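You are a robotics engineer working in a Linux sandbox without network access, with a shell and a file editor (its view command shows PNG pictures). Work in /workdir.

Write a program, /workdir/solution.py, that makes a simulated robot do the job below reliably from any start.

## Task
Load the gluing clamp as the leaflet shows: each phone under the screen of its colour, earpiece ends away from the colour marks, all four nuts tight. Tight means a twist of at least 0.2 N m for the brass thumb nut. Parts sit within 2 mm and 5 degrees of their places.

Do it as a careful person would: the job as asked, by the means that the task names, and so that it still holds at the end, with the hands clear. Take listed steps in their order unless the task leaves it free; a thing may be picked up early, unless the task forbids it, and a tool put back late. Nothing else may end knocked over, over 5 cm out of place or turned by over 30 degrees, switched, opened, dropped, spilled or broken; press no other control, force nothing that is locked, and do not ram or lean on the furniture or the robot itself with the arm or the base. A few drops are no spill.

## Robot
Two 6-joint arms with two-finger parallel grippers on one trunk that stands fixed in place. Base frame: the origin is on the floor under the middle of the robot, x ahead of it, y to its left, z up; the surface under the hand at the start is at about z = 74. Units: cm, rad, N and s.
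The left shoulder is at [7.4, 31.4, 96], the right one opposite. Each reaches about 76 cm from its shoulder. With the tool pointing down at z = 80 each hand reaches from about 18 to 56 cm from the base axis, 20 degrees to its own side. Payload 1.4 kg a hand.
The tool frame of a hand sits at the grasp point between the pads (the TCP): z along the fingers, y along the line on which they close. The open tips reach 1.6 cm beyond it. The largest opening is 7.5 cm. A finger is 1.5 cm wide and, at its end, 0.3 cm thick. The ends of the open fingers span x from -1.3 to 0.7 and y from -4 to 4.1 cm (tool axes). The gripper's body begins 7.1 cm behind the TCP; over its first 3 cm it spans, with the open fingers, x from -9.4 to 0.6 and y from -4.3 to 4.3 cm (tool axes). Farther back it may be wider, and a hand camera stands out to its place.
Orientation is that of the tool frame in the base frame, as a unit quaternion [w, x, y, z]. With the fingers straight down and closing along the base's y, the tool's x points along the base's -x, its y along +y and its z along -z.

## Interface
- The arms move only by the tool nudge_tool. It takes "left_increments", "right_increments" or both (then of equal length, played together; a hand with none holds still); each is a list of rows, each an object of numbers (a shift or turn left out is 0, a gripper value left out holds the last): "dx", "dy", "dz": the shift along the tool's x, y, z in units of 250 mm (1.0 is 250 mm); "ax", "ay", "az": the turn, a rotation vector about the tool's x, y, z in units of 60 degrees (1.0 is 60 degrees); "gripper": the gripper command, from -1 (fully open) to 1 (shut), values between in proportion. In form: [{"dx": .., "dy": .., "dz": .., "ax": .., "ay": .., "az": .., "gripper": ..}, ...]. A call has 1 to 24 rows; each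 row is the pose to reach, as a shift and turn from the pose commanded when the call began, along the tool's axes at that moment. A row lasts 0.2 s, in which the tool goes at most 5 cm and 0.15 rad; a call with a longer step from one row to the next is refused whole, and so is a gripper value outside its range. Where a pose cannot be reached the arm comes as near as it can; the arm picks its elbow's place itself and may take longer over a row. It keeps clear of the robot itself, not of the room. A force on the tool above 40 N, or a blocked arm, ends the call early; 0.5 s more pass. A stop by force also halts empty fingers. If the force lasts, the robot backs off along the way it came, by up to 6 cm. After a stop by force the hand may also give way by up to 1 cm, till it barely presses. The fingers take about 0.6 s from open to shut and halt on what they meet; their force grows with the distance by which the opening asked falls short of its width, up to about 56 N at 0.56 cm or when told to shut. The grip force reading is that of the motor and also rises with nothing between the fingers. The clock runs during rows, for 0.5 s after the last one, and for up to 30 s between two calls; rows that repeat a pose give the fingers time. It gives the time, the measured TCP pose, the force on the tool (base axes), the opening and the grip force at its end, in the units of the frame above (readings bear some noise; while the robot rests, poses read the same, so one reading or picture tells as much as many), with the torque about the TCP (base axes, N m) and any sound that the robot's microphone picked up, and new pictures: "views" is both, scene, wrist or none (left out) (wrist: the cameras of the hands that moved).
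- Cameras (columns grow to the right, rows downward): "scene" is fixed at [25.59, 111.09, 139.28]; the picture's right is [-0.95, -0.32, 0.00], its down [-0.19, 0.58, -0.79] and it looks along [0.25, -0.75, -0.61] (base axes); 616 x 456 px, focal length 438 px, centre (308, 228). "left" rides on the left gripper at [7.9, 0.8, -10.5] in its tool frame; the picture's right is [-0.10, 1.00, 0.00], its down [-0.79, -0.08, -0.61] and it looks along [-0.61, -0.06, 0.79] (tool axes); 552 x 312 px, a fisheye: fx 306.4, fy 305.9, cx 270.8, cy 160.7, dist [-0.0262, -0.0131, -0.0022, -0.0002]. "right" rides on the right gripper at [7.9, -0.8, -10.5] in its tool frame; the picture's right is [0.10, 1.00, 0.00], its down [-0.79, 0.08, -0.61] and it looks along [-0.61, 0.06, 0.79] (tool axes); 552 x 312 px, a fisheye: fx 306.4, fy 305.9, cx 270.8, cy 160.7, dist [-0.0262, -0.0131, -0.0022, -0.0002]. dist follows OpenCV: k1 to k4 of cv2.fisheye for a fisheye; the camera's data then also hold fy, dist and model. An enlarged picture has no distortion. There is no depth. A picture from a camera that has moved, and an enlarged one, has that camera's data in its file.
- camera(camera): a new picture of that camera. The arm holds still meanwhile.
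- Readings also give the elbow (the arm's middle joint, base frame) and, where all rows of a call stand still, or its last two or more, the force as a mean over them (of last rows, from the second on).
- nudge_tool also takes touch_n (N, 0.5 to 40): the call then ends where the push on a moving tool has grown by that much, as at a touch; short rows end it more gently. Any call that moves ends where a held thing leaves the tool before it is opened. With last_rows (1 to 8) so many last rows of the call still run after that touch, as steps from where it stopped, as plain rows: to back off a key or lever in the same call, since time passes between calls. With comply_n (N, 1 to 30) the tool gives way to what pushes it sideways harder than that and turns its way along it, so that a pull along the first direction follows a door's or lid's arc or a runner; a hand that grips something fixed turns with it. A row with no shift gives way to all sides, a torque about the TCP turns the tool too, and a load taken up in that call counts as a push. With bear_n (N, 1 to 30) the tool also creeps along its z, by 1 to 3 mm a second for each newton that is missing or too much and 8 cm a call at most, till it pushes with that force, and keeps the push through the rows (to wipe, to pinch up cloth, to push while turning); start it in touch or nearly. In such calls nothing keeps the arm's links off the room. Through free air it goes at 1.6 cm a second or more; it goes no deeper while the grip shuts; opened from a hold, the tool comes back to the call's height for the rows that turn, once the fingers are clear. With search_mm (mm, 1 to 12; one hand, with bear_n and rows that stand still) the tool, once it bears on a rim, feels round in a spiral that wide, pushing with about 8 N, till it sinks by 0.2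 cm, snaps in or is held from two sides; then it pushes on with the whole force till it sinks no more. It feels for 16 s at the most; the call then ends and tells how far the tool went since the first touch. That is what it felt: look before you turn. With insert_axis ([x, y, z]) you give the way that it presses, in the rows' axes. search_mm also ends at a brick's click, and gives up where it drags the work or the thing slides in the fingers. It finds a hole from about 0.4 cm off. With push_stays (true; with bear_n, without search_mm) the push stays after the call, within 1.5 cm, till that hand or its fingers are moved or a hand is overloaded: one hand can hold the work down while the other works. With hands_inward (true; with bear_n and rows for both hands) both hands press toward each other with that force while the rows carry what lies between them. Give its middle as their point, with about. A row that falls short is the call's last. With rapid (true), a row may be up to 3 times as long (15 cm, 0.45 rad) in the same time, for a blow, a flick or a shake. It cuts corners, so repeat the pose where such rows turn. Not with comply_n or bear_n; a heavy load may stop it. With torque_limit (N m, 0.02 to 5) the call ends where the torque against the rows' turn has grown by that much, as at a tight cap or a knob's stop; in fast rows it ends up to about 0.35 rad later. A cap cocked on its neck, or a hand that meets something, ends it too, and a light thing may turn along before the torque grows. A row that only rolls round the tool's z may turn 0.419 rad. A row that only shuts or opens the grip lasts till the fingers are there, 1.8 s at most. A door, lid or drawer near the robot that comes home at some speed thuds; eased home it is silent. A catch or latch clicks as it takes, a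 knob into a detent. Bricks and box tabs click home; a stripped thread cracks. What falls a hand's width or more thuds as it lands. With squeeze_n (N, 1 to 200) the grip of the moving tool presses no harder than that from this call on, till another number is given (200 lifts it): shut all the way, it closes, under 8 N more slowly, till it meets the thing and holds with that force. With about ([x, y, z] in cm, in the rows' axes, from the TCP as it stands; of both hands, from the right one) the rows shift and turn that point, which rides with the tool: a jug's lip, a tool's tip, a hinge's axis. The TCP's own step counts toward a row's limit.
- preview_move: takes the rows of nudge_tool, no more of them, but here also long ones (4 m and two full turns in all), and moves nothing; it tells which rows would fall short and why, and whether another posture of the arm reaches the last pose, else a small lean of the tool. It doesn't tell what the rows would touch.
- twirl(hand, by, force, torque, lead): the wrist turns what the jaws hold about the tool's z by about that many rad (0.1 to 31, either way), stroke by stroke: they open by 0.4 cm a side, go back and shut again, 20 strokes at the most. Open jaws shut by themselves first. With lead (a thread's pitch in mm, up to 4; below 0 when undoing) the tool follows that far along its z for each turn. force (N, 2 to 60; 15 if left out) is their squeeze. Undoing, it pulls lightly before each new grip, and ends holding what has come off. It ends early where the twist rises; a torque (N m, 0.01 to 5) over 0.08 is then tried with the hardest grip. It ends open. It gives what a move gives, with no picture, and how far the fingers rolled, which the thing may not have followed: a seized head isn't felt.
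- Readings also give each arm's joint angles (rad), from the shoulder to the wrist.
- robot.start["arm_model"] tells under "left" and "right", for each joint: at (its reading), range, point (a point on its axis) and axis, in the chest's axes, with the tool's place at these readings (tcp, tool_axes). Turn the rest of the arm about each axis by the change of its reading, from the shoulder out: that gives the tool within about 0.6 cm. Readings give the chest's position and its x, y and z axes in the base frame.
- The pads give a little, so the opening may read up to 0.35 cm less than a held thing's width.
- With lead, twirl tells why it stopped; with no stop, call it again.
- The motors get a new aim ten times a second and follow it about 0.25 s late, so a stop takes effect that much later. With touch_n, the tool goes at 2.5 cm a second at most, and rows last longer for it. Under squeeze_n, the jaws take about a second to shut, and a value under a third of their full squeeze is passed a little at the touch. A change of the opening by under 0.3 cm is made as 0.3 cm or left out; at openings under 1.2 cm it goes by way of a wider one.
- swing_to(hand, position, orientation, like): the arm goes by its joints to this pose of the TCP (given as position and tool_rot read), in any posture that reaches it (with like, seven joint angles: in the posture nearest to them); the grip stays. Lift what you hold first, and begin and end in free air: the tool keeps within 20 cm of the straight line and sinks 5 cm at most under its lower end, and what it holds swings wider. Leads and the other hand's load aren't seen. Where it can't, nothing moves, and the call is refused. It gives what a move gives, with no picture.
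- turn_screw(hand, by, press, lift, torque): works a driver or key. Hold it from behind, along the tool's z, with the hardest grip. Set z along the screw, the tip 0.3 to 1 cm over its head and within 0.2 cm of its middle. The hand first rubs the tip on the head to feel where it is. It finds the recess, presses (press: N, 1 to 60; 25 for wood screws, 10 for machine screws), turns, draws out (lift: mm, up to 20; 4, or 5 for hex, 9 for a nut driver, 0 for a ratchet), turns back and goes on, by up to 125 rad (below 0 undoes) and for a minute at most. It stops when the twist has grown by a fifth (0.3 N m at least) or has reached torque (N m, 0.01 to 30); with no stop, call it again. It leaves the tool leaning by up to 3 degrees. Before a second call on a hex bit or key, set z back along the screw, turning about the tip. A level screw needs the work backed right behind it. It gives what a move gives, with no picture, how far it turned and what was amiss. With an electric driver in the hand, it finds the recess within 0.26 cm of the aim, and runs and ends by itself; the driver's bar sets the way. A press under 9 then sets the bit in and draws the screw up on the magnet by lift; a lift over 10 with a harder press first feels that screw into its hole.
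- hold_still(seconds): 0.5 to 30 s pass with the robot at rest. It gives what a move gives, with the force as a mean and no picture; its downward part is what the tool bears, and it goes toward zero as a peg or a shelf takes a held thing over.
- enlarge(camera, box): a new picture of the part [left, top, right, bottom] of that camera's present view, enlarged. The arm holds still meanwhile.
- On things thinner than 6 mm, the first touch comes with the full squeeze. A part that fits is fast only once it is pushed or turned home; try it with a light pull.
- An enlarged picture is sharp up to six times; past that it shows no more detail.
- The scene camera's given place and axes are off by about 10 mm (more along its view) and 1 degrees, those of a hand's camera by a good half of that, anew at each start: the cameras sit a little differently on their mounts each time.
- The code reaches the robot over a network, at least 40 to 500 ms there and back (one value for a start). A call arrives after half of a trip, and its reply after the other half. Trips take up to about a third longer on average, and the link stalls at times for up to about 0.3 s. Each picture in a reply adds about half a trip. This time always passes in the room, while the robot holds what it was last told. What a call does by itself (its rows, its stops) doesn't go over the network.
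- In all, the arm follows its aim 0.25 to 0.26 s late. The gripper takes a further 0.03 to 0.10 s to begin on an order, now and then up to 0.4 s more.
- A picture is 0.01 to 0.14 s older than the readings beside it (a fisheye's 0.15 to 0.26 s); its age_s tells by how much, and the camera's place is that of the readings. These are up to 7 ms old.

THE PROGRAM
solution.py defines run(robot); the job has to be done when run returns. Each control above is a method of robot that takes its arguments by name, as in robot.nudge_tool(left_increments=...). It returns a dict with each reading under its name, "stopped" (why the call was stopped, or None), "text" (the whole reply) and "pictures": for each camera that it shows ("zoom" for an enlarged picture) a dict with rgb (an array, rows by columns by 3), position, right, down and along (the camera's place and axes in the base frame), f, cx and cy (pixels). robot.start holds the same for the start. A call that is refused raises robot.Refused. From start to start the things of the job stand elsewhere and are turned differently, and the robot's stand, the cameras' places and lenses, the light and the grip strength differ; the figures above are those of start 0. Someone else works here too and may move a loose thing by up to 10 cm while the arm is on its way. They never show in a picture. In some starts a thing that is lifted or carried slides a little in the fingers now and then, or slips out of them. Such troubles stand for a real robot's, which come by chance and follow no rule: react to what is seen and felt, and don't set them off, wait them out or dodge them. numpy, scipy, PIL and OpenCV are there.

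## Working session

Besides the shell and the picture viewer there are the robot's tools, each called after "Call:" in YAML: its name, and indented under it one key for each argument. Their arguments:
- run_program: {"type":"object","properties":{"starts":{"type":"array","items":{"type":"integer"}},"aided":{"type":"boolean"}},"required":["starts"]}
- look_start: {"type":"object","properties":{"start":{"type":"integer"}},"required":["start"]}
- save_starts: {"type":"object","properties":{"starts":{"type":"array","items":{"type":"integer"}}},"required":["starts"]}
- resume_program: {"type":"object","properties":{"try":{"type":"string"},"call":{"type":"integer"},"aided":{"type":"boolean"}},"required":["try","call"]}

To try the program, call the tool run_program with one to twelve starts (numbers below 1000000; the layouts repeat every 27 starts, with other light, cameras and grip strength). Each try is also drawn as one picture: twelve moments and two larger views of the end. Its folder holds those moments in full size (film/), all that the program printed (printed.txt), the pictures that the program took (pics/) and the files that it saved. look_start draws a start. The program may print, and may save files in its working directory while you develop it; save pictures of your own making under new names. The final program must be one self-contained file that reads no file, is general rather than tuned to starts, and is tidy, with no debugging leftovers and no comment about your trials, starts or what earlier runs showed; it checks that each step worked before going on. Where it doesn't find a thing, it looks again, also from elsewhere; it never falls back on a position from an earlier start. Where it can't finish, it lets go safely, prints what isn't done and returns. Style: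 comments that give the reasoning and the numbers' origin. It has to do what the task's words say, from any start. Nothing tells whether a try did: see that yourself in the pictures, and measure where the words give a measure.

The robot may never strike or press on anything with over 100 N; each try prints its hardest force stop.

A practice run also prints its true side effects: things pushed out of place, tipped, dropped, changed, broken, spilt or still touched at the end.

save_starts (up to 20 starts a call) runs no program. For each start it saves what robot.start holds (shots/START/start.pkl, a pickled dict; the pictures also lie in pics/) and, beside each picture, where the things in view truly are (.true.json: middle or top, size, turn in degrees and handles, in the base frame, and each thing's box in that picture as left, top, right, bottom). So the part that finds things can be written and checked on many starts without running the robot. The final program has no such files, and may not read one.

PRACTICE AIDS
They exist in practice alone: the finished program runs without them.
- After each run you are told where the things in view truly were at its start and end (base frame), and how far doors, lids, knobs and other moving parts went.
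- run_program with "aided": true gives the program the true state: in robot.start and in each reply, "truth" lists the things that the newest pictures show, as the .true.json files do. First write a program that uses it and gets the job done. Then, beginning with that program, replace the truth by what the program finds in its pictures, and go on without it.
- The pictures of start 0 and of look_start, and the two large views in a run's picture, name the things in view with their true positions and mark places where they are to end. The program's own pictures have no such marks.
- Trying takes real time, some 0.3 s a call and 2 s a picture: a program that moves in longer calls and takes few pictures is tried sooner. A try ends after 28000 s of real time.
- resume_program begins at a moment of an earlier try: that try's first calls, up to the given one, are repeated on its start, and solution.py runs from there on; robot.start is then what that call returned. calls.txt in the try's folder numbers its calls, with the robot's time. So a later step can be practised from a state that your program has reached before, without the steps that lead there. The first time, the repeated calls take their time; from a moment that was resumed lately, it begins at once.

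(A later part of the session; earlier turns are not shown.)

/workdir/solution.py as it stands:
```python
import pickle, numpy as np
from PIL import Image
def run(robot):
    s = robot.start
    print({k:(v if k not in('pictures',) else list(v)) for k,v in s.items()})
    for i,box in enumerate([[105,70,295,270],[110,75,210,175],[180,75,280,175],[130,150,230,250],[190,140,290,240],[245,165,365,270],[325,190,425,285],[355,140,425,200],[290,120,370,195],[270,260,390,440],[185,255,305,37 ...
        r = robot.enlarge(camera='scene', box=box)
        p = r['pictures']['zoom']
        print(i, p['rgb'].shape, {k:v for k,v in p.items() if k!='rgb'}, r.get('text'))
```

View /workdir/tmp/a.png

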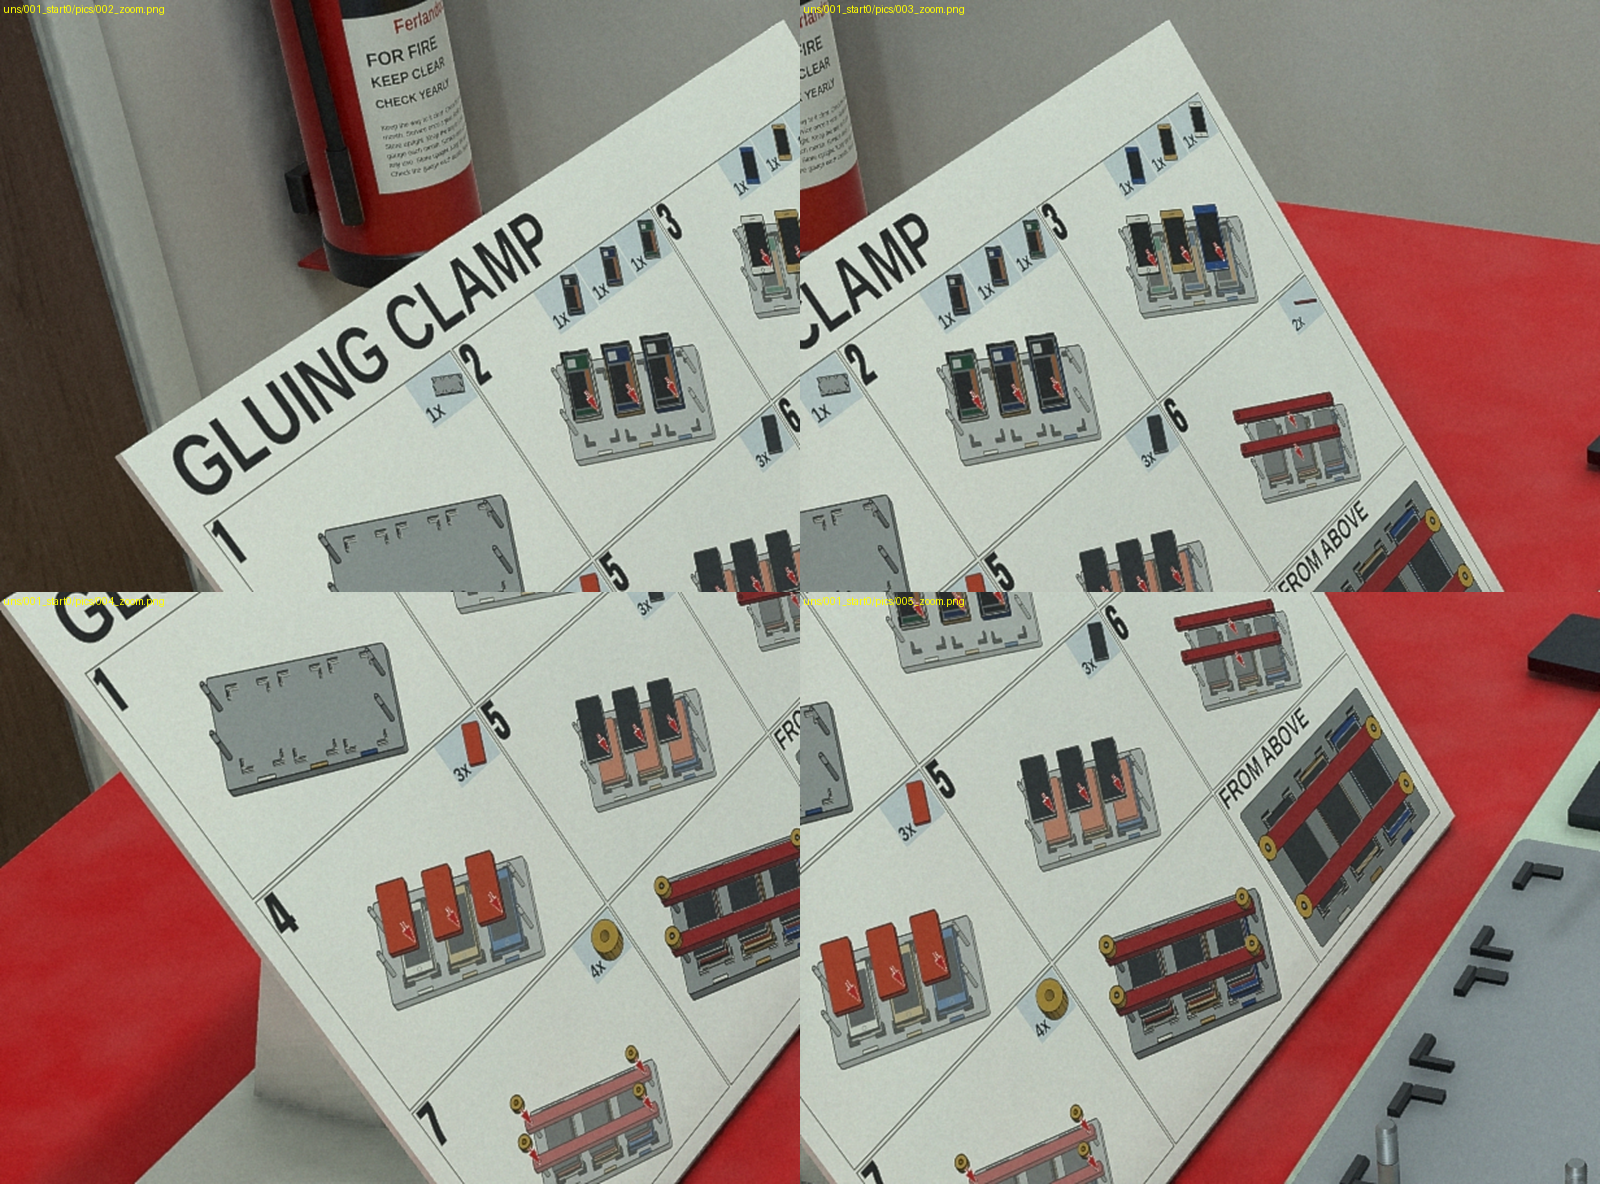

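View /workdir/tmp/b.png

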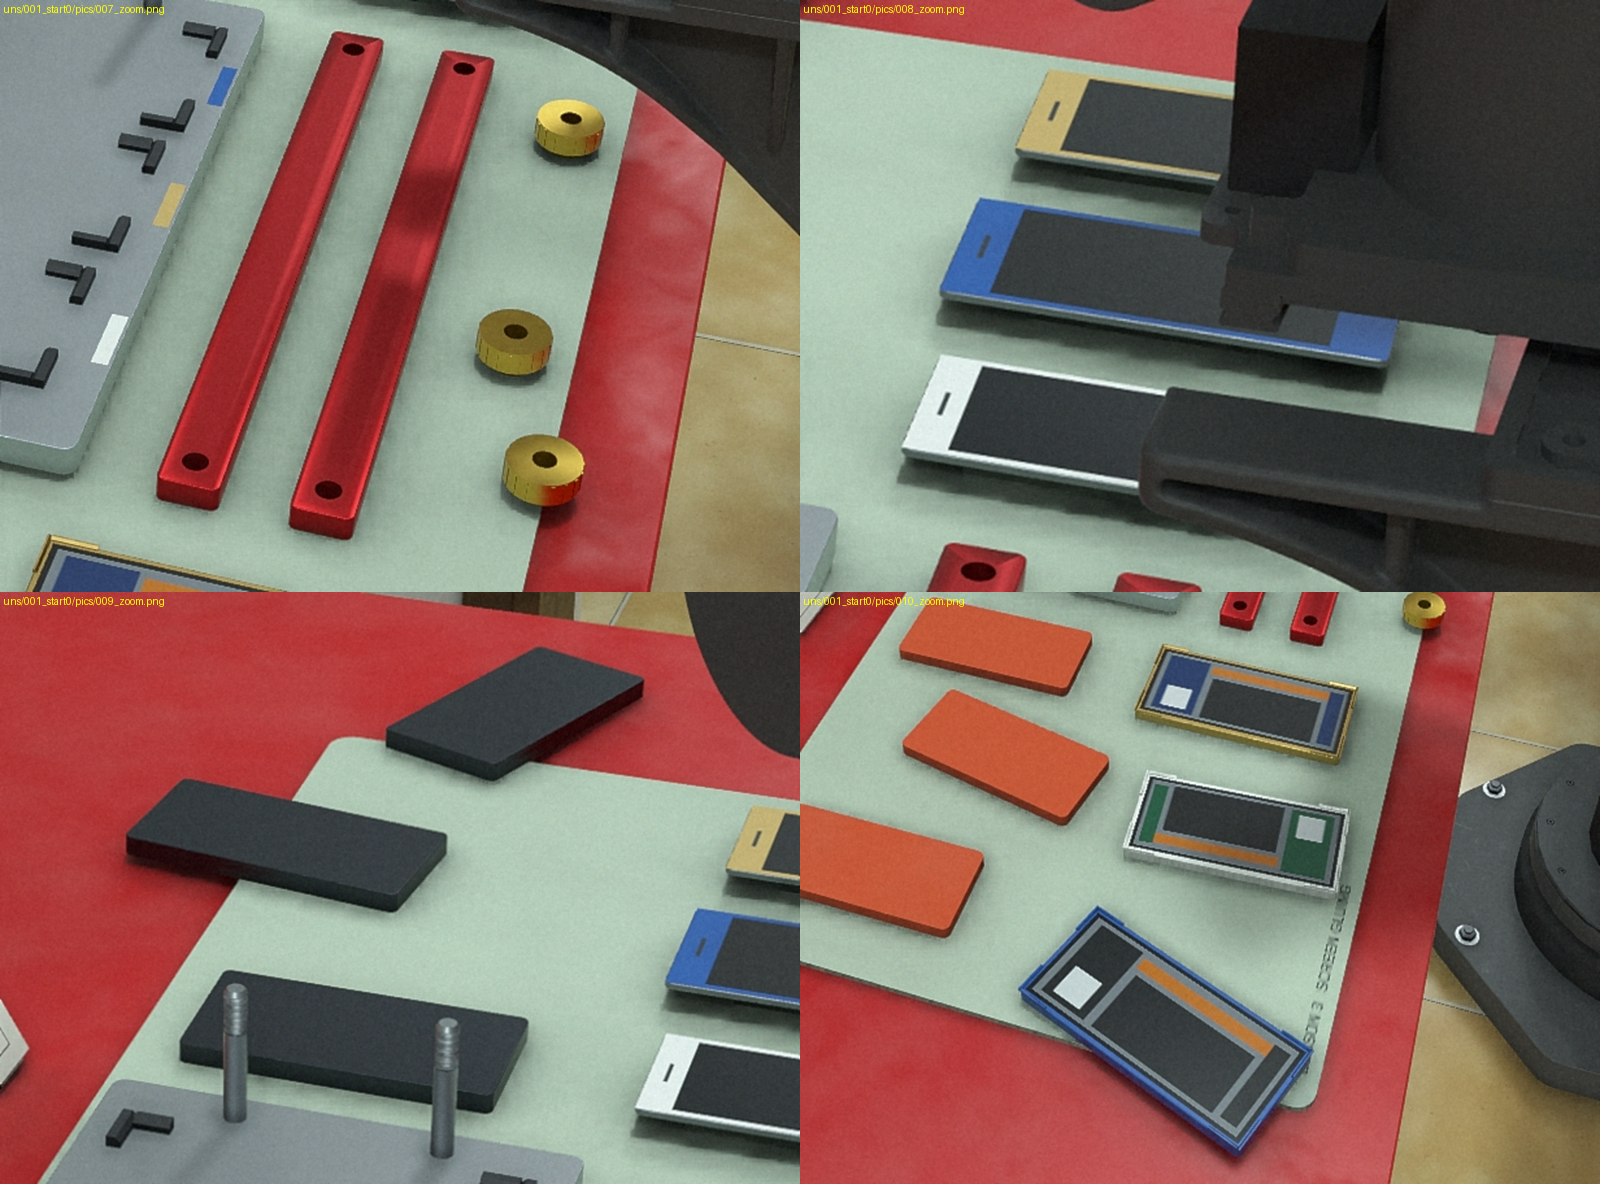

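View /workdir/tmp/c.png

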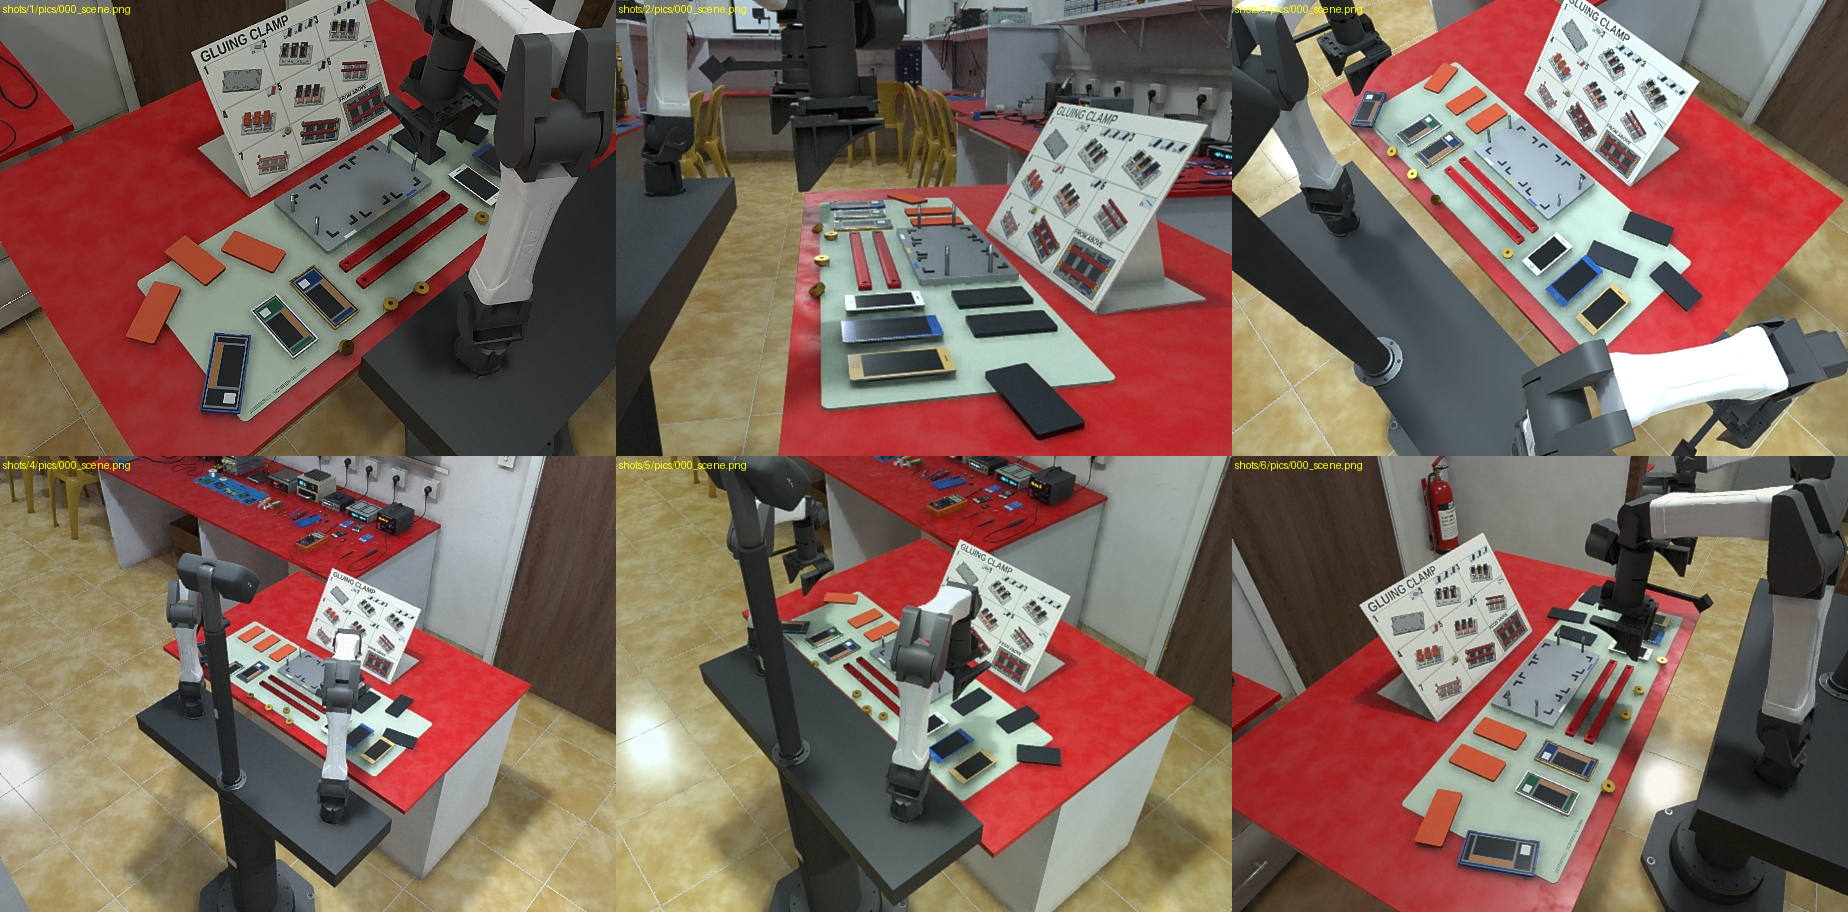

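View /workdir/tmp/d.png

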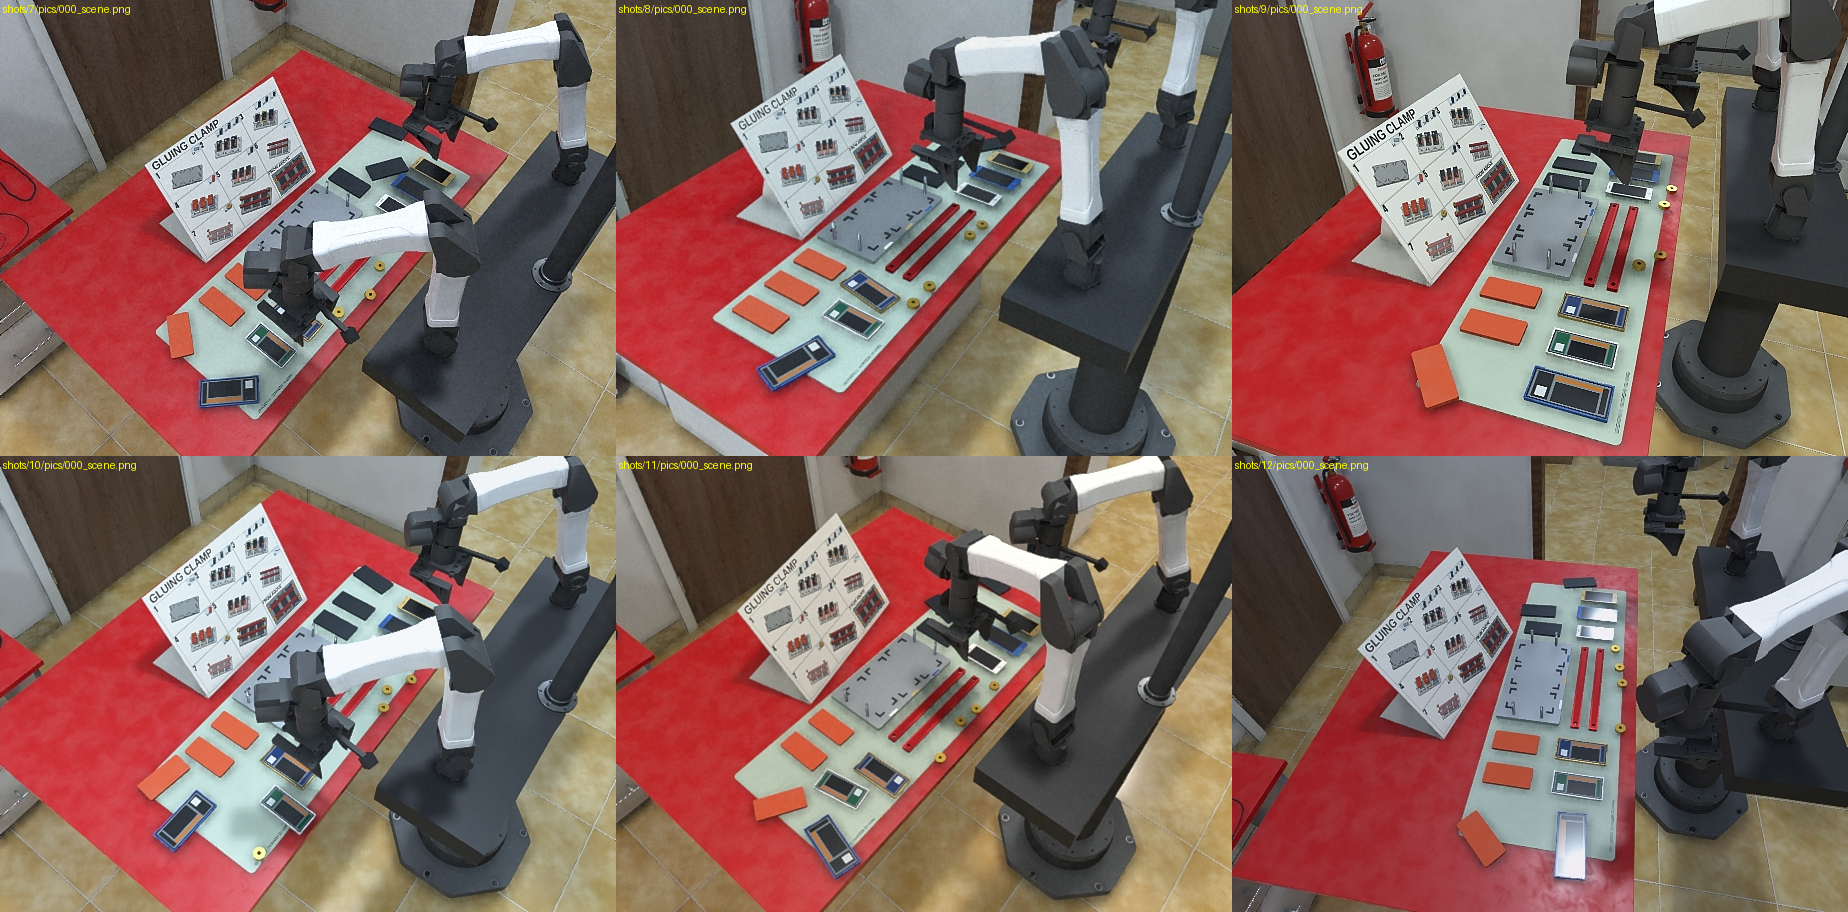

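```bash
cd /workdir; cat > tools/tab.py <<'EOF'
import json, pickle, glob, numpy as np
for s in range(14):
    st=pickle.load(open(f'shots/{s}/start.pkl','rb'))
    T={}
    for c in ['scene','left','right']:
        for t in json.load(open(f'shots/{s}/pics/000_{c}.true.json'))['things']:
            T[(t['name'],tuple(t['centre']))]=t
    p=st['pictures']['scene']
    print('== start',s,'L',st['left_position'],'R',st['right_position'],'cam',p['position'],p['f'],p['rgb'].shape, 'chest', st['chest position'])
    out={}
    for k in sorted(T):
        t=T[k]
        n=t['name'].replace('replacement ','').replace('open ','')
        out.setdefault(n,[]).append('(%.1f,%.1f,%.1f y%d t%d)'%(*t['centre'],t['yaw'],t['tilt']))
    print('; '.join(n+' '+''.join(v) for n,v in out.items()))
EOF
python3 tools/tab.py
```

```text
== start 0 L [21.33, 50.89, 98.57] R [26.92, -2.29, 96.27] cam [ 25.59 111.09 139.28] 437.5 (456, 616, 3) chest [0.01, -0.01, 96.01]
black platen (53.3,9.0,74.8 y-90 t0)(54.3,-18.8,74.6 y160 t2)(59.9,-4.4,74.8 y83 t0); blue screen (37.1,0.0,75.4 y-90 t0); brass thumb nut (28.2,40.0,75.1 y-109 t0); gluing clamp bed (51.7,30.0,77.6 y-90 t0); gold screen (37.1,-9.0,75.4 y-90 t0); blue phone (35.8,73.0,74.8 y-110 t0); gold phone (37.1,51.0,74.8 y-90 t0); white phone (35.2,60.7,74.8 y94 t0); orange foam pad (49.4,59.3,74.8 y-102 t0)(53.3,51.0,74.8 y-90 t0)(53.3,69.0,74.8 y-90 t0); red clamp bar (34.9,30.0,74.9 y-90 t0)(39.5,30.0,74.9 y-90 t0); white screen (37.1,9.0,75.4 y-90 t0)
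== start 1 L [30.33, 14.54, 99.05] R [31.17, -11.05, 96.21] cam [ -4.52  73.65 159.47] 558.7 (456, 616, 3) chest [-0.01, -0.01, 95.99]
black platen (46.1,-17.8,74.8 y104 t0)(48.3,-6.0,74.8 y-90 t0)(49.2,-30.6,74.8 y-120 t4); blue screen (32.1,-15.0,75.4 y-90 t0); brass thumb nut (22.2,21.6,74.7 y-7 t0); gluing clamp bed (46.7,15.0,77.6 y-90 t0); gold screen (32.1,-24.0,75.4 y-90 t0); blue phone (31.4,57.3,74.8 y46 t0); gold phone (32.1,36.0,74.8 y-90 t0); white phone (32.1,45.0,74.8 y-90 t0); orange foam pad (47.9,39.7,74.8 y-67 t0)(48.3,60.5,74.8 y34 t3)(53.1,49.2,74.8 y-81 t0); red clamp bar (29.9,15.0,74.9 y-90 t0)(34.5,15.0,74.9 y-90 t0); white screen (32.1,-6.0,75.4 y-90 t0)
== start 2 L [24.99, 47.32, 95.86] R [32.0, -9.01, 96.19] cam [ 34.17 -78.68 109.37] 571.9 (456, 616, 3) chest [0.01, -0.0, 96.0]
black platen (54.9,-27.2,74.7 y11 t3)(58.3,-10.0,74.8 y-90 t0)(58.3,-1.0,74.8 y-90 t0); blue screen (42.1,-10.0,75.4 y-90 t0); brass thumb nut (35.2,33.0,75.1 y-120 t0); gluing clamp bed (56.7,20.0,77.6 y-90 t0); gold screen (42.1,-19.0,75.4 y-90 t0); blue phone (42.1,59.0,74.8 y-90 t0); gold phone (42.1,41.0,74.8 y-90 t0); white phone (42.1,50.0,74.8 y-90 t0); orange foam pad (55.1,64.1,74.8 y28 t0)(58.3,41.0,74.8 y-90 t0)(58.3,50.0,74.8 y-90 t0); red clamp bar (39.9,20.0,74.9 y-90 t0)(44.5,20.0,74.9 y-90 t0); white screen (42.1,-1.0,75.4 y-90 t0)
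== start 3 L [23.93, 48.72, 101.77] R [27.97, -43.53, 98.38] cam [  0.87 -35.84 173.28] 472.9 (456, 616, 3) chest [0.0, 0.02, 96.0]
black platen (47.5,-11.8,74.8 y-158 t0)(53.4,-26.1,74.7 y179 t3)(60.0,-12.2,74.8 y-156 t0); blue screen (37.1,-10.0,75.4 y-90 t0); brass thumb nut (27.0,28.5,75.0 y84 t47); gluing clamp bed (51.7,20.0,77.6 y-90 t0); gold screen (37.1,-19.0,75.4 y-90 t0); blue phone (31.1,65.5,74.8 y-50 t3); gold phone (37.1,41.0,74.8 y-90 t0); white phone (37.1,50.0,74.8 y-90 t0); orange foam pad (53.3,41.0,74.8 y-90 t0)(53.3,50.0,74.8 y-90 t0)(53.3,61.9,74.8 y111 t0); red clamp bar (34.9,20.0,74.9 y-90 t0)(39.5,20.0,74.9 y-90 t0); white screen (37.1,-1.0,75.4 y-90 t0)
== start 4 L [24.67, 48.33, 95.89] R [32.03, -9.33, 96.19] cam [-79.05 -98.13 227.3 ] 626.4 (456, 616, 3) chest [-0.02, -0.01, 95.99]
black platen (51.9,-20.8,74.8 y16 t0)(58.3,-1.0,74.8 y-90 t0)(65.0,-11.1,74.8 y-85 t0); blue screen (42.1,-10.0,75.4 y-90 t0); brass thumb nut (32.0,31.8,74.7 y42 t0); gluing clamp bed (56.7,20.0,77.6 y-90 t0); gold screen (42.1,-19.0,75.4 y-90 t0); blue phone (37.0,64.2,74.8 y158 t0); gold phone (42.1,41.0,74.8 y-90 t0); white phone (36.6,48.3,74.8 y90 t0); orange foam pad (58.3,41.0,74.8 y-90 t0)(58.3,50.0,74.8 y-90 t0)(58.3,59.0,74.8 y-90 t0); red clamp bar (39.9,20.0,74.9 y-90 t0)(44.5,20.0,74.9 y-90 t0); white screen (42.1,-1.0,75.4 y-90 t0)
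== start 5 L [26.71, 45.41, 95.91] R [30.28, -13.89, 96.16] cam [-44.48 -96.33 198.09] 626.4 (456, 616, 3) chest [0.01, -0.01, 95.99]
black platen (48.2,-31.6,74.7 y-135 t3)(48.3,-6.0,74.8 y-90 t0)(53.4,-19.2,74.8 y84 t0); blue screen (32.1,-15.0,75.4 y-90 t0); brass thumb nut (22.5,35.0,75.0 y142 t24); gluing clamp bed (46.7,15.0,77.6 y-90 t0); gold screen (32.1,-24.0,75.4 y-90 t0); blue phone (26.3,56.9,74.8 y45 t0); gold phone (32.1,36.0,74.8 y-90 t0); white phone (32.1,45.0,74.8 y-90 t0); orange foam pad (48.3,36.0,74.8 y-90 t0)(48.3,45.0,74.8 y-90 t0)(48.5,59.5,74.8 y45 t0); red clamp bar (29.9,15.0,74.9 y-90 t0)(34.5,15.0,74.9 y-90 t0); white screen (32.1,-6.0,75.4 y-90 t0)
== start 6 L [34.76, 19.17, 96.27] R [34.71, -18.71, 96.16] cam [ 21.02  89.52 147.64] 428.7 (456, 616, 3) chest [-0.0, 0.01, 96.0]
black platen (58.3,-6.0,74.8 y-90 t0)(62.3,-29.4,74.8 y-4 t0)(64.8,-14.4,74.8 y98 t0); blue screen (42.1,-15.0,75.4 y-90 t0); brass thumb nut (32.1,38.5,74.9 y172 t15); gluing clamp bed (56.7,15.0,77.6 y-90 t0); gold screen (42.1,-24.0,75.4 y-90 t0); blue phone (44.0,59.7,74.8 y108 t0); gold phone (42.1,36.0,74.8 y-90 t0); white phone (42.1,45.0,74.8 y-90 t0); orange foam pad (57.5,58.8,74.8 y-164 t0)(58.3,36.0,74.8 y-90 t0)(58.3,45.0,74.8 y-90 t0); red clamp bar (39.9,15.0,74.9 y-90 t0)(44.5,15.0,74.9 y-90 t0); white screen (42.1,-6.0,75.4 y-90 t0)
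== start 7 L [25.21, 47.68, 95.9] R [31.8, -9.98, 96.18] cam [ -7.19  85.3  195.56] 565.6 (456, 616, 3) chest [-0.0, 0.0, 96.02]
black platen (48.1,-12.0,74.8 y149 t0)(53.3,-1.0,74.8 y-90 t0)(57.2,-25.7,74.7 y99 t5); blue screen (37.1,-10.0,75.4 y-90 t0); brass thumb nut (30.0,33.6,75.1 y-163 t0); gluing clamp bed (51.7,20.0,77.6 y-90 t0); gold screen (37.1,-19.0,75.4 y-90 t0); blue phone (36.8,64.0,74.8 y135 t0); gold phone (37.1,41.0,74.8 y-90 t0); white phone (37.1,50.0,74.8 y-90 t0); orange foam pad (53.3,41.0,74.8 y-90 t0)(53.3,50.0,74.8 y-90 t0)(55.4,61.7,74.8 y54 t0); red clamp bar (34.9,20.0,74.9 y-90 t0)(39.5,20.0,74.9 y-90 t0); white screen (37.1,-1.0,75.4 y-90 t0)
== start 8 L [34.63, 26.15, 96.13] R [29.38, -41.02, 96.0] cam [-13.88 119.99 165.75] 626.4 (456, 616, 3) chest [0.0, -0.0, 96.0]
black platen (52.7,-18.8,74.8 y144 t0)(58.3,-5.0,74.8 y-90 t0)(58.3,4.0,74.8 y-90 t0); blue screen (42.1,-5.0,75.4 y-90 t0); brass thumb nut (34.3,39.1,75.1 y167 t0); gluing clamp bed (56.7,25.0,77.6 y-90 t0); gold screen (42.1,-14.0,75.4 y-90 t0); blue phone (44.0,69.3,74.8 y162 t0); gold phone (44.1,46.7,74.8 y-99 t0); white phone (42.1,55.0,74.8 y-90 t0); orange foam pad (58.3,46.0,74.8 y-90 t0)(58.3,55.0,74.8 y-90 t0)(58.3,64.0,74.8 y-90 t0); red clamp bar (39.9,25.0,74.9 y-90 t0)(44.5,25.0,74.9 y-90 t0); white screen (42.1,4.0,75.4 y-90 t0)
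== start 9 L [35.77, 33.2, 96.1] R [26.81, -2.24, 96.27] cam [ 29.07 113.26 141.19] 484.2 (456, 616, 3) chest [0.01, 0.01, 96.01]
black platen (53.3,0.0,74.8 y-90 t0)(53.3,9.0,74.8 y-90 t0)(53.6,-12.6,74.8 y-177 t0); blue screen (37.1,0.0,75.4 y-90 t0); brass thumb nut (28.1,12.6,75.1 y18 t0); gluing clamp bed (51.7,30.0,77.6 y-90 t0); gold screen (37.1,-9.0,75.4 y-90 t0); blue phone (37.1,69.0,74.8 y-90 t0); gold phone (37.1,51.0,74.8 y-90 t0); white phone (37.1,60.0,74.8 y-90 t0); orange foam pad (53.3,51.0,74.8 y-90 t0)(53.3,60.0,74.8 y-90 t0)(58.7,72.4,74.8 y40 t0); red clamp bar (34.9,30.0,74.9 y-90 t0)(39.5,30.0,74.9 y-90 t0); white screen (37.1,9.0,75.4 y-90 t0)
== start 10 L [23.73, 48.97, 95.95] R [26.7, -4.72, 96.16] cam [ -3.13  93.96 194.13] 578.8 (456, 616, 3) chest [-0.01, 0.01, 96.01]
black platen (53.3,-5.0,74.8 y-90 t0)(53.3,4.0,74.8 y-90 t0)(54.6,-17.1,74.8 y81 t0); blue screen (37.1,-5.0,75.4 y-90 t0); brass thumb nut (29.4,66.0,75.1 y-133 t0); gluing clamp bed (51.7,25.0,77.6 y-90 t0); gold screen (37.1,-14.0,75.4 y-90 t0); blue phone (46.9,69.6,74.8 y179 t0); gold phone (37.1,46.0,74.8 y-90 t0); white phone (30.9,54.5,74.8 y-92 t0); orange foam pad (53.3,46.0,74.8 y-90 t0)(53.3,55.0,74.8 y-90 t0)(57.9,65.0,74.8 y173 t0); red clamp bar (34.9,25.0,74.9 y-90 t0)(39.5,25.0,74.9 y-90 t0); white screen (37.1,4.0,75.4 y-90 t0)
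== start 11 L [30.64, 24.97, 98.17] R [26.9, -3.86, 96.21] cam [-13.05  97.41 188.94] 560.7 (456, 616, 3) chest [-0.0, -0.01, 96.0]
black platen (53.3,9.0,74.8 y-90 t0)(53.8,-18.4,74.6 y82 t3)(58.0,0.3,74.8 y-103 t0); blue screen (37.1,0.0,75.4 y-90 t0); brass thumb nut (27.1,41.0,74.7 y155 t0); gluing clamp bed (51.7,30.0,77.6 y-90 t0); gold screen (37.1,-9.0,75.4 y-90 t0); blue phone (31.5,72.4,74.8 y76 t0); gold phone (34.8,53.0,74.8 y93 t0); white phone (39.3,61.6,74.8 y101 t0); orange foam pad (47.2,72.8,74.8 y-32 t0)(53.3,51.0,74.8 y-90 t0)(53.3,60.0,74.8 y-90 t0); red clamp bar (34.9,30.0,74.9 y-90 t0)(39.5,30.0,74.9 y-90 t0); white screen (37.1,9.0,75.4 y-90 t0)
== start 12 L [26.56, 45.6, 97.95] R [29.0, -16.33, 101.25] cam [ 47.63  87.72 161.12] 398.4 (456, 616, 3) chest [-0.0, -0.01, 96.0]
black platen (54.4,-31.9,74.7 y-75 t4)(63.3,-6.0,74.8 y-90 t0)(66.1,-14.4,74.8 y94 t0); blue screen (47.1,-15.0,75.4 y-90 t0); brass thumb nut (38.2,28.2,75.1 y-99 t0); gluing clamp bed (61.7,15.0,77.6 y-90 t0); gold screen (47.1,-24.0,75.4 y-90 t0); blue phone (47.1,58.2,74.8 y4 t0); gold phone (47.1,36.0,74.8 y-90 t0); white phone (47.1,45.0,74.8 y-90 t0); orange foam pad (63.3,36.0,74.8 y-90 t0)(63.3,45.0,74.8 y-90 t0)(65.8,59.9,74.8 y-131 t0); red clamp bar (44.9,15.0,74.9 y-90 t0)(49.5,15.0,74.9 y-90 t0); white screen (47.1,-6.0,75.4 y-90 t0)
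== start 13 L [28.41, 56.6, 96.23] R [26.47, -8.09, 101.88] cam [  6.55 109.61 187.06] 575.2 (456, 616, 3) chest [-0.01, 0.0, 96.0]
black platen (58.3,-22.0,74.7 y40 t3)(58.3,-5.0,74.8 y-90 t0)(58.3,4.0,74.8 y-90 t0); blue screen (42.1,-5.0,75.4 y-90 t0); brass thumb nut (35.6,33.7,75.1 y-25 t0); gluing clamp bed (56.7,25.0,77.6 y-90 t0); gold screen (42.1,-14.0,75.4 y-90 t0); blue phone (42.3,68.0,74.8 y55 t0); gold phone (42.1,46.0,74.8 y-90 t0); white phone (36.1,54.0,74.8 y-100 t0); orange foam pad (58.3,46.0,74.8 y-90 t0)(58.3,55.0,74.8 y-90 t0)(59.3,67.2,74.8 y37 t0); red clamp bar (39.9,25.0,74.9 y-90 t0)(44.5,25.0,74.9 y-90 t0); white screen (42.1,4.0,75.4 y-90 t0)
```

```bash
cd /workdir; mkdir -p dev; cat > dev/base.py <<'EOF'
import pickle, time, numpy as np
from scipy.spatial.transform import Rotation as Rot

def q2R(q): return Rot.from_quat([q[1],q[2],q[3],q[0]]).as_matrix()
def R2q(R):
    x,y,z,w=Rot.from_matrix(R).as_quat(); return [float(w),float(x),float(y),float(z)]
def rv(v): return Rot.from_rotvec(v).as_matrix()
def lg(R): return Rot.from_matrix(R).as_rotvec()
DOWN=np.diag([-1.,1,-1])
def ori(yaw=0,tilt=0,side=0):
    "yaw about base z; tilt>0 fingers point away from the camera side; degrees"
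    return rv([0,0,np.radians(yaw)])@rv([0,-np.radians(tilt),0])@rv([np.radians(side),0,0])@DOWN

class Log:
    def __init__(s,robot):
        s.r=robot; s.L=[]; s.start=robot.start; s.Refused=robot.Refused; s.npic=0
        s.L.append(('start',{},{k:v for k,v in robot.start.items() if k!='pictures'},{}))
    def __getattr__(s,n):
        f=getattr(s.r,n)
        def g(**k):
            t=time.time()
            r=f(**k)
            pics=r.get('pictures') or {}
            s.L.append((n,k,{a:b for a,b in r.items() if a!='pictures'},pics))
            s.L[-1][2]['real']=time.time()-t
            return r
        return g
    def save(s): pickle.dump(s.L,open('log.pkl','wb'))

class Arm:
    def __init__(s,robot,side):
        s.r=robot; s.side=side; s.last=robot.start; s.grip=-1
        s.p=np.array(robot.start[side+'_position']); s.R=q2R(robot.start[side+'_tool_rot'])
    def meas(s): return np.array(s.last[s.side+'_position']), q2R(s.last[s.side+'_tool_rot'])
    def swing(s,p,R):
        s.last=s.r.swing_to(hand=s.side,position=[float(v) for v in p],orientation=R2q(R)); s.p=np.array(p,float); s.R=R; return s.last
    def move(s,p=None,R=None,step=3.0,ang=0.12,hold=0,grip=None,**kw):
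        p=s.p if p is None else np.array(p,float); R=s.R if R is None else R
        d=s.R.T@(p-s.p); w=lg(s.R.T@R)
        n=max(1,int(np.ceil(max(np.linalg.norm(d)/step,np.linalg.norm(w)/ang))))
        if n+hold>24:
            s.move((s.p+p)/2,s.R@rv(w/2),step,ang,0,grip,**{k:v for k,v in kw.items() if k!='views'})
            return s.move(p,R,step,ang,hold,grip,**kw)
        rows=[]
        for i in list(range(1,n+1))+[n]*hold:
            a=d*i/n/25; b=w*i/n/(np.pi/3)
            row=dict(dx=float(a[0]),dy=float(a[1]),dz=float(a[2]),ax=float(b[0]),ay=float(b[1]),az=float(b[2]))
            if grip is not None: row['gripper']=float(grip)
            rows.append(row)
        s.last=s.r.nudge_tool(**{s.side+'_increments':rows},**kw); s.p=p; s.R=R
        return s.last
    def show(s,tag=''):
        p,R=s.meas(); r=s.last; k=s.side
        print(tag,'t',r['time_s'],'p',p,'err',np.round(p-s.p,2),'rot',np.round(np.degrees(lg(R@s.R.T)),1),'F',r[k+'_ft_force'],'M',r[k+'_moment'],'op',r[k+'_opening'],r[k+'_grip_force'],'stop',r['stopped'])

def run(robot):
    lr=Log(robot)
    try: experiment(lr)
    finally: lr.save()
EOF
cat > dev/e1.py <<'EOF'
def experiment(robot):
    L=Arm(robot,'left'); Rr=Arm(robot,'right')
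    print(robot.preview_move(left_increments=[dict(dx=0.0)])['text'])
    print(robot.preview_move(left_increments=[dict(dx=-1.6)])['text'])
    poses=[((46,30,90),ori(0,0)),((46,38,86),ori(0,0)),((46,22,86),ori(0,0)),((42,30,98),ori(0,-20)),((45,30,88),ori(0,-25)),
           ((50,30,90),ori(60,0)),((50,30,90),ori(-60,0)),((50,38,86),ori(90,0)),((50,22,86),ori(-90,0)),((52,30,88),ori(0,25)),
           ((34,30,88),ori(0,-15)),((38,51,84),ori(0,-15)),((36,61,84),ori(0,-15)),((36,72,84),ori(0,-15)),((38,9,84),ori(0,-15)),((30,9,84),ori(0,20)),((28,38,82),ori(0,-15))]
    for i,(p,R) in enumerate(poses):
        r=L.move(p,R,hold=2,views='wrist'); L.show(str(i))
        if i==0: print(r['text'])
    for i,(p,R) in enumerate([((38,0,86),ori(0,-10)),((38,-9,84),ori(0,-15)),((37,-8,82),ori(60,15)),((50,-15,86),ori(0,0))]):
        if i==0: L.move((30,45,95),ori())
        r=Rr.move(p,R,hold=2,views='wrist'); Rr.show('R'+str(i))
    print([round(x[2].get('real',0),1) for x in robot.L])
EOF
cat dev/base.py dev/e1.py > solution.py
```

```text
(no output)
```

Call:
run_program:
  starts: [0]

```text
start 0: the program ran to its end; ended at 65 s after 25 calls; force stops 0; side effects: none; picture: runs/003_start0/film.png
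truly, at the start (base frame, cm): gluing clamp bed middle [51.7, 30.0, 77.6], turned -90.0 degrees; open white phone middle [35.2, 60.7, 74.8], turned 94.0 degrees; white replacement screen middle [37.1, 9.0, 75.4], turned -90.0 degrees; orange foam pad middle [53.3, 69.0, 74.8], turned -90.0 degrees; black platen middle [53.3, 9.0, 74.8], turned -90.0 degrees; open gold phone middle [37.1, 51.0, 74.8], turned -90.0 degrees; gold replacement screen middle [37.1, -9.0, 75.4], turned -90.0 degrees; orange foam pad middle [49.4, 59.3, 74.8], turned -102.0 degrees; black platen middle [59.9, -4.4, 74.8], turned 83.0 degrees; open blue phone middle [35.8, 73.0, 74.8], turned -110.0 degrees; blue replacement screen middle [37.1, 0.0, 75.4], turned -90.0 degrees; orange foam pad middle [53.3, 51.0, 74.8], turned -90.0 degrees; black platen middle [54.3, -18.8, 74.6], turned 160.0 degrees; red clamp bar middle [39.5, 30.0, 74.9], turned -90.0 degrees; red clamp bar middle [34.9, 30.0, 74.9], turned -90.0 degrees; brass thumb nut middle [28.2, 40.0, 75.1], turned -109.0 degrees
truly, at the end (base frame, cm): gluing clamp bed middle [51.7, 30.0, 77.6], turned -90.0 degrees; open white phone middle [35.2, 60.7, 74.8], turned 94.0 degrees; white replacement screen middle [37.1, 9.0, 75.4], turned -90.0 degrees; orange foam pad middle [53.3, 69.0, 74.8], turned -90.0 degrees; black platen middle [53.3, 9.0, 74.8], turned -90.0 degrees; open gold phone middle [37.1, 51.0, 74.8], turned -90.0 degrees; gold replacement screen middle [37.1, -9.0, 75.4], turned -90.0 degrees; orange foam pad middle [49.4, 59.3, 74.8], turned -102.0 degrees; black platen middle [59.9, -4.4, 74.8], turned 83.0 degrees; open blue phone middle [35.8, 73.0, 74.8], turned -110.0 degrees; blue replacement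 screen middle [37.1, 0.0, 75.4], turned -90.0 degrees; orange foam pad middle [53.3, 51.0, 74.8], turned -90.0 degrees; black platen middle [54.3, -18.8, 74.6], turned 160.0 degrees; red clamp bar middle [39.5, 30.0, 74.9], turned -90.0 degrees; red clamp bar middle [34.9, 30.0, 74.9], turned -90.0 degrees; brass thumb nut middle [28.2, 40.0, 75.1], turned -109.0 degrees
0.4 -15.9   0. ] F [-5.5, -0.3, -0.6] M [0.03, -0.15, 0.05] op 7.49 0.0 stop None
5 t 13.7 p [50.68 25.67 88.42] err [ 0.68 -4.33 -1.58] rot [ -0.8 -10.8  -1.1] F [4.1, 0.1, 0.6] M [-0.03, 0.02, -0.04] op 7.49 0.0 stop None
6 t 18.4 p [50.67 26.17 88.2 ] err [ 0.67 -3.83 -1.8 ] rot [ -0.5 -10.8   1.4] F [5.7, -0.1, -0.1] M [-0.05, 0.06, 0.03] op 7.49 0.1 stop None
7 t 23.9 p [51.3  33.94 84.11] err [ 1.3  -4.06 -1.89] rot [  0.2 -10.5  -1.1] F [4.1, 0.0, -0.4] M [0.1, 0.08, -0.04] op 7.49 0.0 stop None
8 t 31.4 p [51.47 18.18 84.55] err [ 1.47 -3.82 -1.45] rot [ -0.4 -11.    1.1] F [4.7, -1.2, -1.0] M [-0.03, 0.01, 0.05] op 7.49 0.0 stop None
9 t 35.3 p [52.88 25.72 86.62] err [ 0.88 -4.28 -1.38] rot [ -0.2 -10.4  -1.4] F [3.0, 0.2, -0.1] M [-0.03, 0.07, -0.03] op 7.49 0.0 stop None
10 t 37.7 p [36.58 26.51 84.15] err [ 2.58 -3.49 -3.85] rot [  0.5 -14.   -0.8] F [1.1, 0.5, 1.3] M [0.04, -0.06, -0.04] op 7.49 0.1 stop None
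11 t 40.4 p [40.5  47.15 81.27] err [ 2.5  -3.85 -2.73] rot [  0.7 -13.5   0.7] F [-4.6, -1.7, -0.2] M [0.02, 0.0, 0.04] op 7.49 0.1 stop None
12 t 42.4 p [38.58 57.03 81.15] err [ 2.58 -3.97 -2.85] rot [  0.8 -13.5   0.8] F [-3.5, -3.2, 0.2] M [0.02, -0.02, 0.02] op 7.49 0.1 stop None
13 t 43.9 p [39.04 67.47 80.59] err [ 3.04 -4.53 -3.41] rot [  1.5 -14.1   0.8] F [-0.8, -0.6, 0.3] M [0.05, -0.08, 0.02] op 7.49 0.2 stop None
14 t 49.5 p [40.52  4.07 81.59] err [ 2.52 -4.93 -2.41] rot [ -0.5 -13.9  -0.6] F [-4.6, 3.3, 0.2] M [0.0, -0.04, -0.02] op 7.49 0.1 stop None
15 t 50.5 p [40.54  4.01 81.62] err [10.54 -4.99 -2.38] rot [-0.3 21.  -0.8] F [0.1, 0.4, 0.4] M [0.03, -0.02, -0.03] op 7.49 0.0 stop None
16 t 53.2 p [38.02 31.73 79.76] err [10.02 -6.27 -2.24] rot [-0.1 18.   1.5] F [-4.7, 0.4, 0.1] M [-0.01, -0.04, 0.07] op 7.49 0.1 stop None
R0 t 56.7 p [3.788e+01 1.000e-02 8.633e+01] err [-0.12  0.01  0.33] rot [-0.4 -1.3 -0.1] F [-6.3, -3.5, -0.3] M [-0.03, -0.07, 0.01] op 7.49 0.0 stop None
R1 t 58.7 p [37.65 -9.25 83.12] err [-0.35 -0.25 -0.88] rot [-2.1  1.4 -0.4] F [4.6, 1.5, -0.1] M [-0.05, 0.05, -0.02] op 7.49 0.1 stop None
R2 t 61.8 p [37.   -8.57 81.29] err [ 0.   -0.57 -0.71] rot [-1.7  1.3 -1.3] F [2.2, 2.4, -0.7] M [-0.07, 0.06, -0.02] op 7.49 0.1 stop None
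R3 t 64.8 p [ 50.22 -14.59  86.81] err [0.22 0.41 0.81] rot [ 1.1 -1.1  0.8] F [-6.0, -1.6, -0.9] M [0.03, -0.01, 0.04] op 7.49 0.0 stop None
[0, 0.1, 0.2, 2.7, 1.5, 1.8, 1.3, 1.3, 2.5, 3.2, 3.5, 1.9, 2.6, 2.8, 1.8, 2.0, 1.5, 1.3, 3.5, 1.1, 2.0, 0.6, 1.8, 1.6, 2.2, 2.1]
```

```bash
cd /workdir; cat runs/002_start0/printed.txt; ls runs/002_start0 runs/002_start0/pics | head -40; cat runs/002_start0/calls.txt | cut -c1-200 | head
```

```text
cat: runs/002_start0/printed.txt: No such file or directory
ls: cannot access 'runs/002_start0': No such file or directory
ls: cannot access 'runs/002_start0/pics': No such file or directory
cat: runs/002_start0/calls.txt: No such file or directory
```

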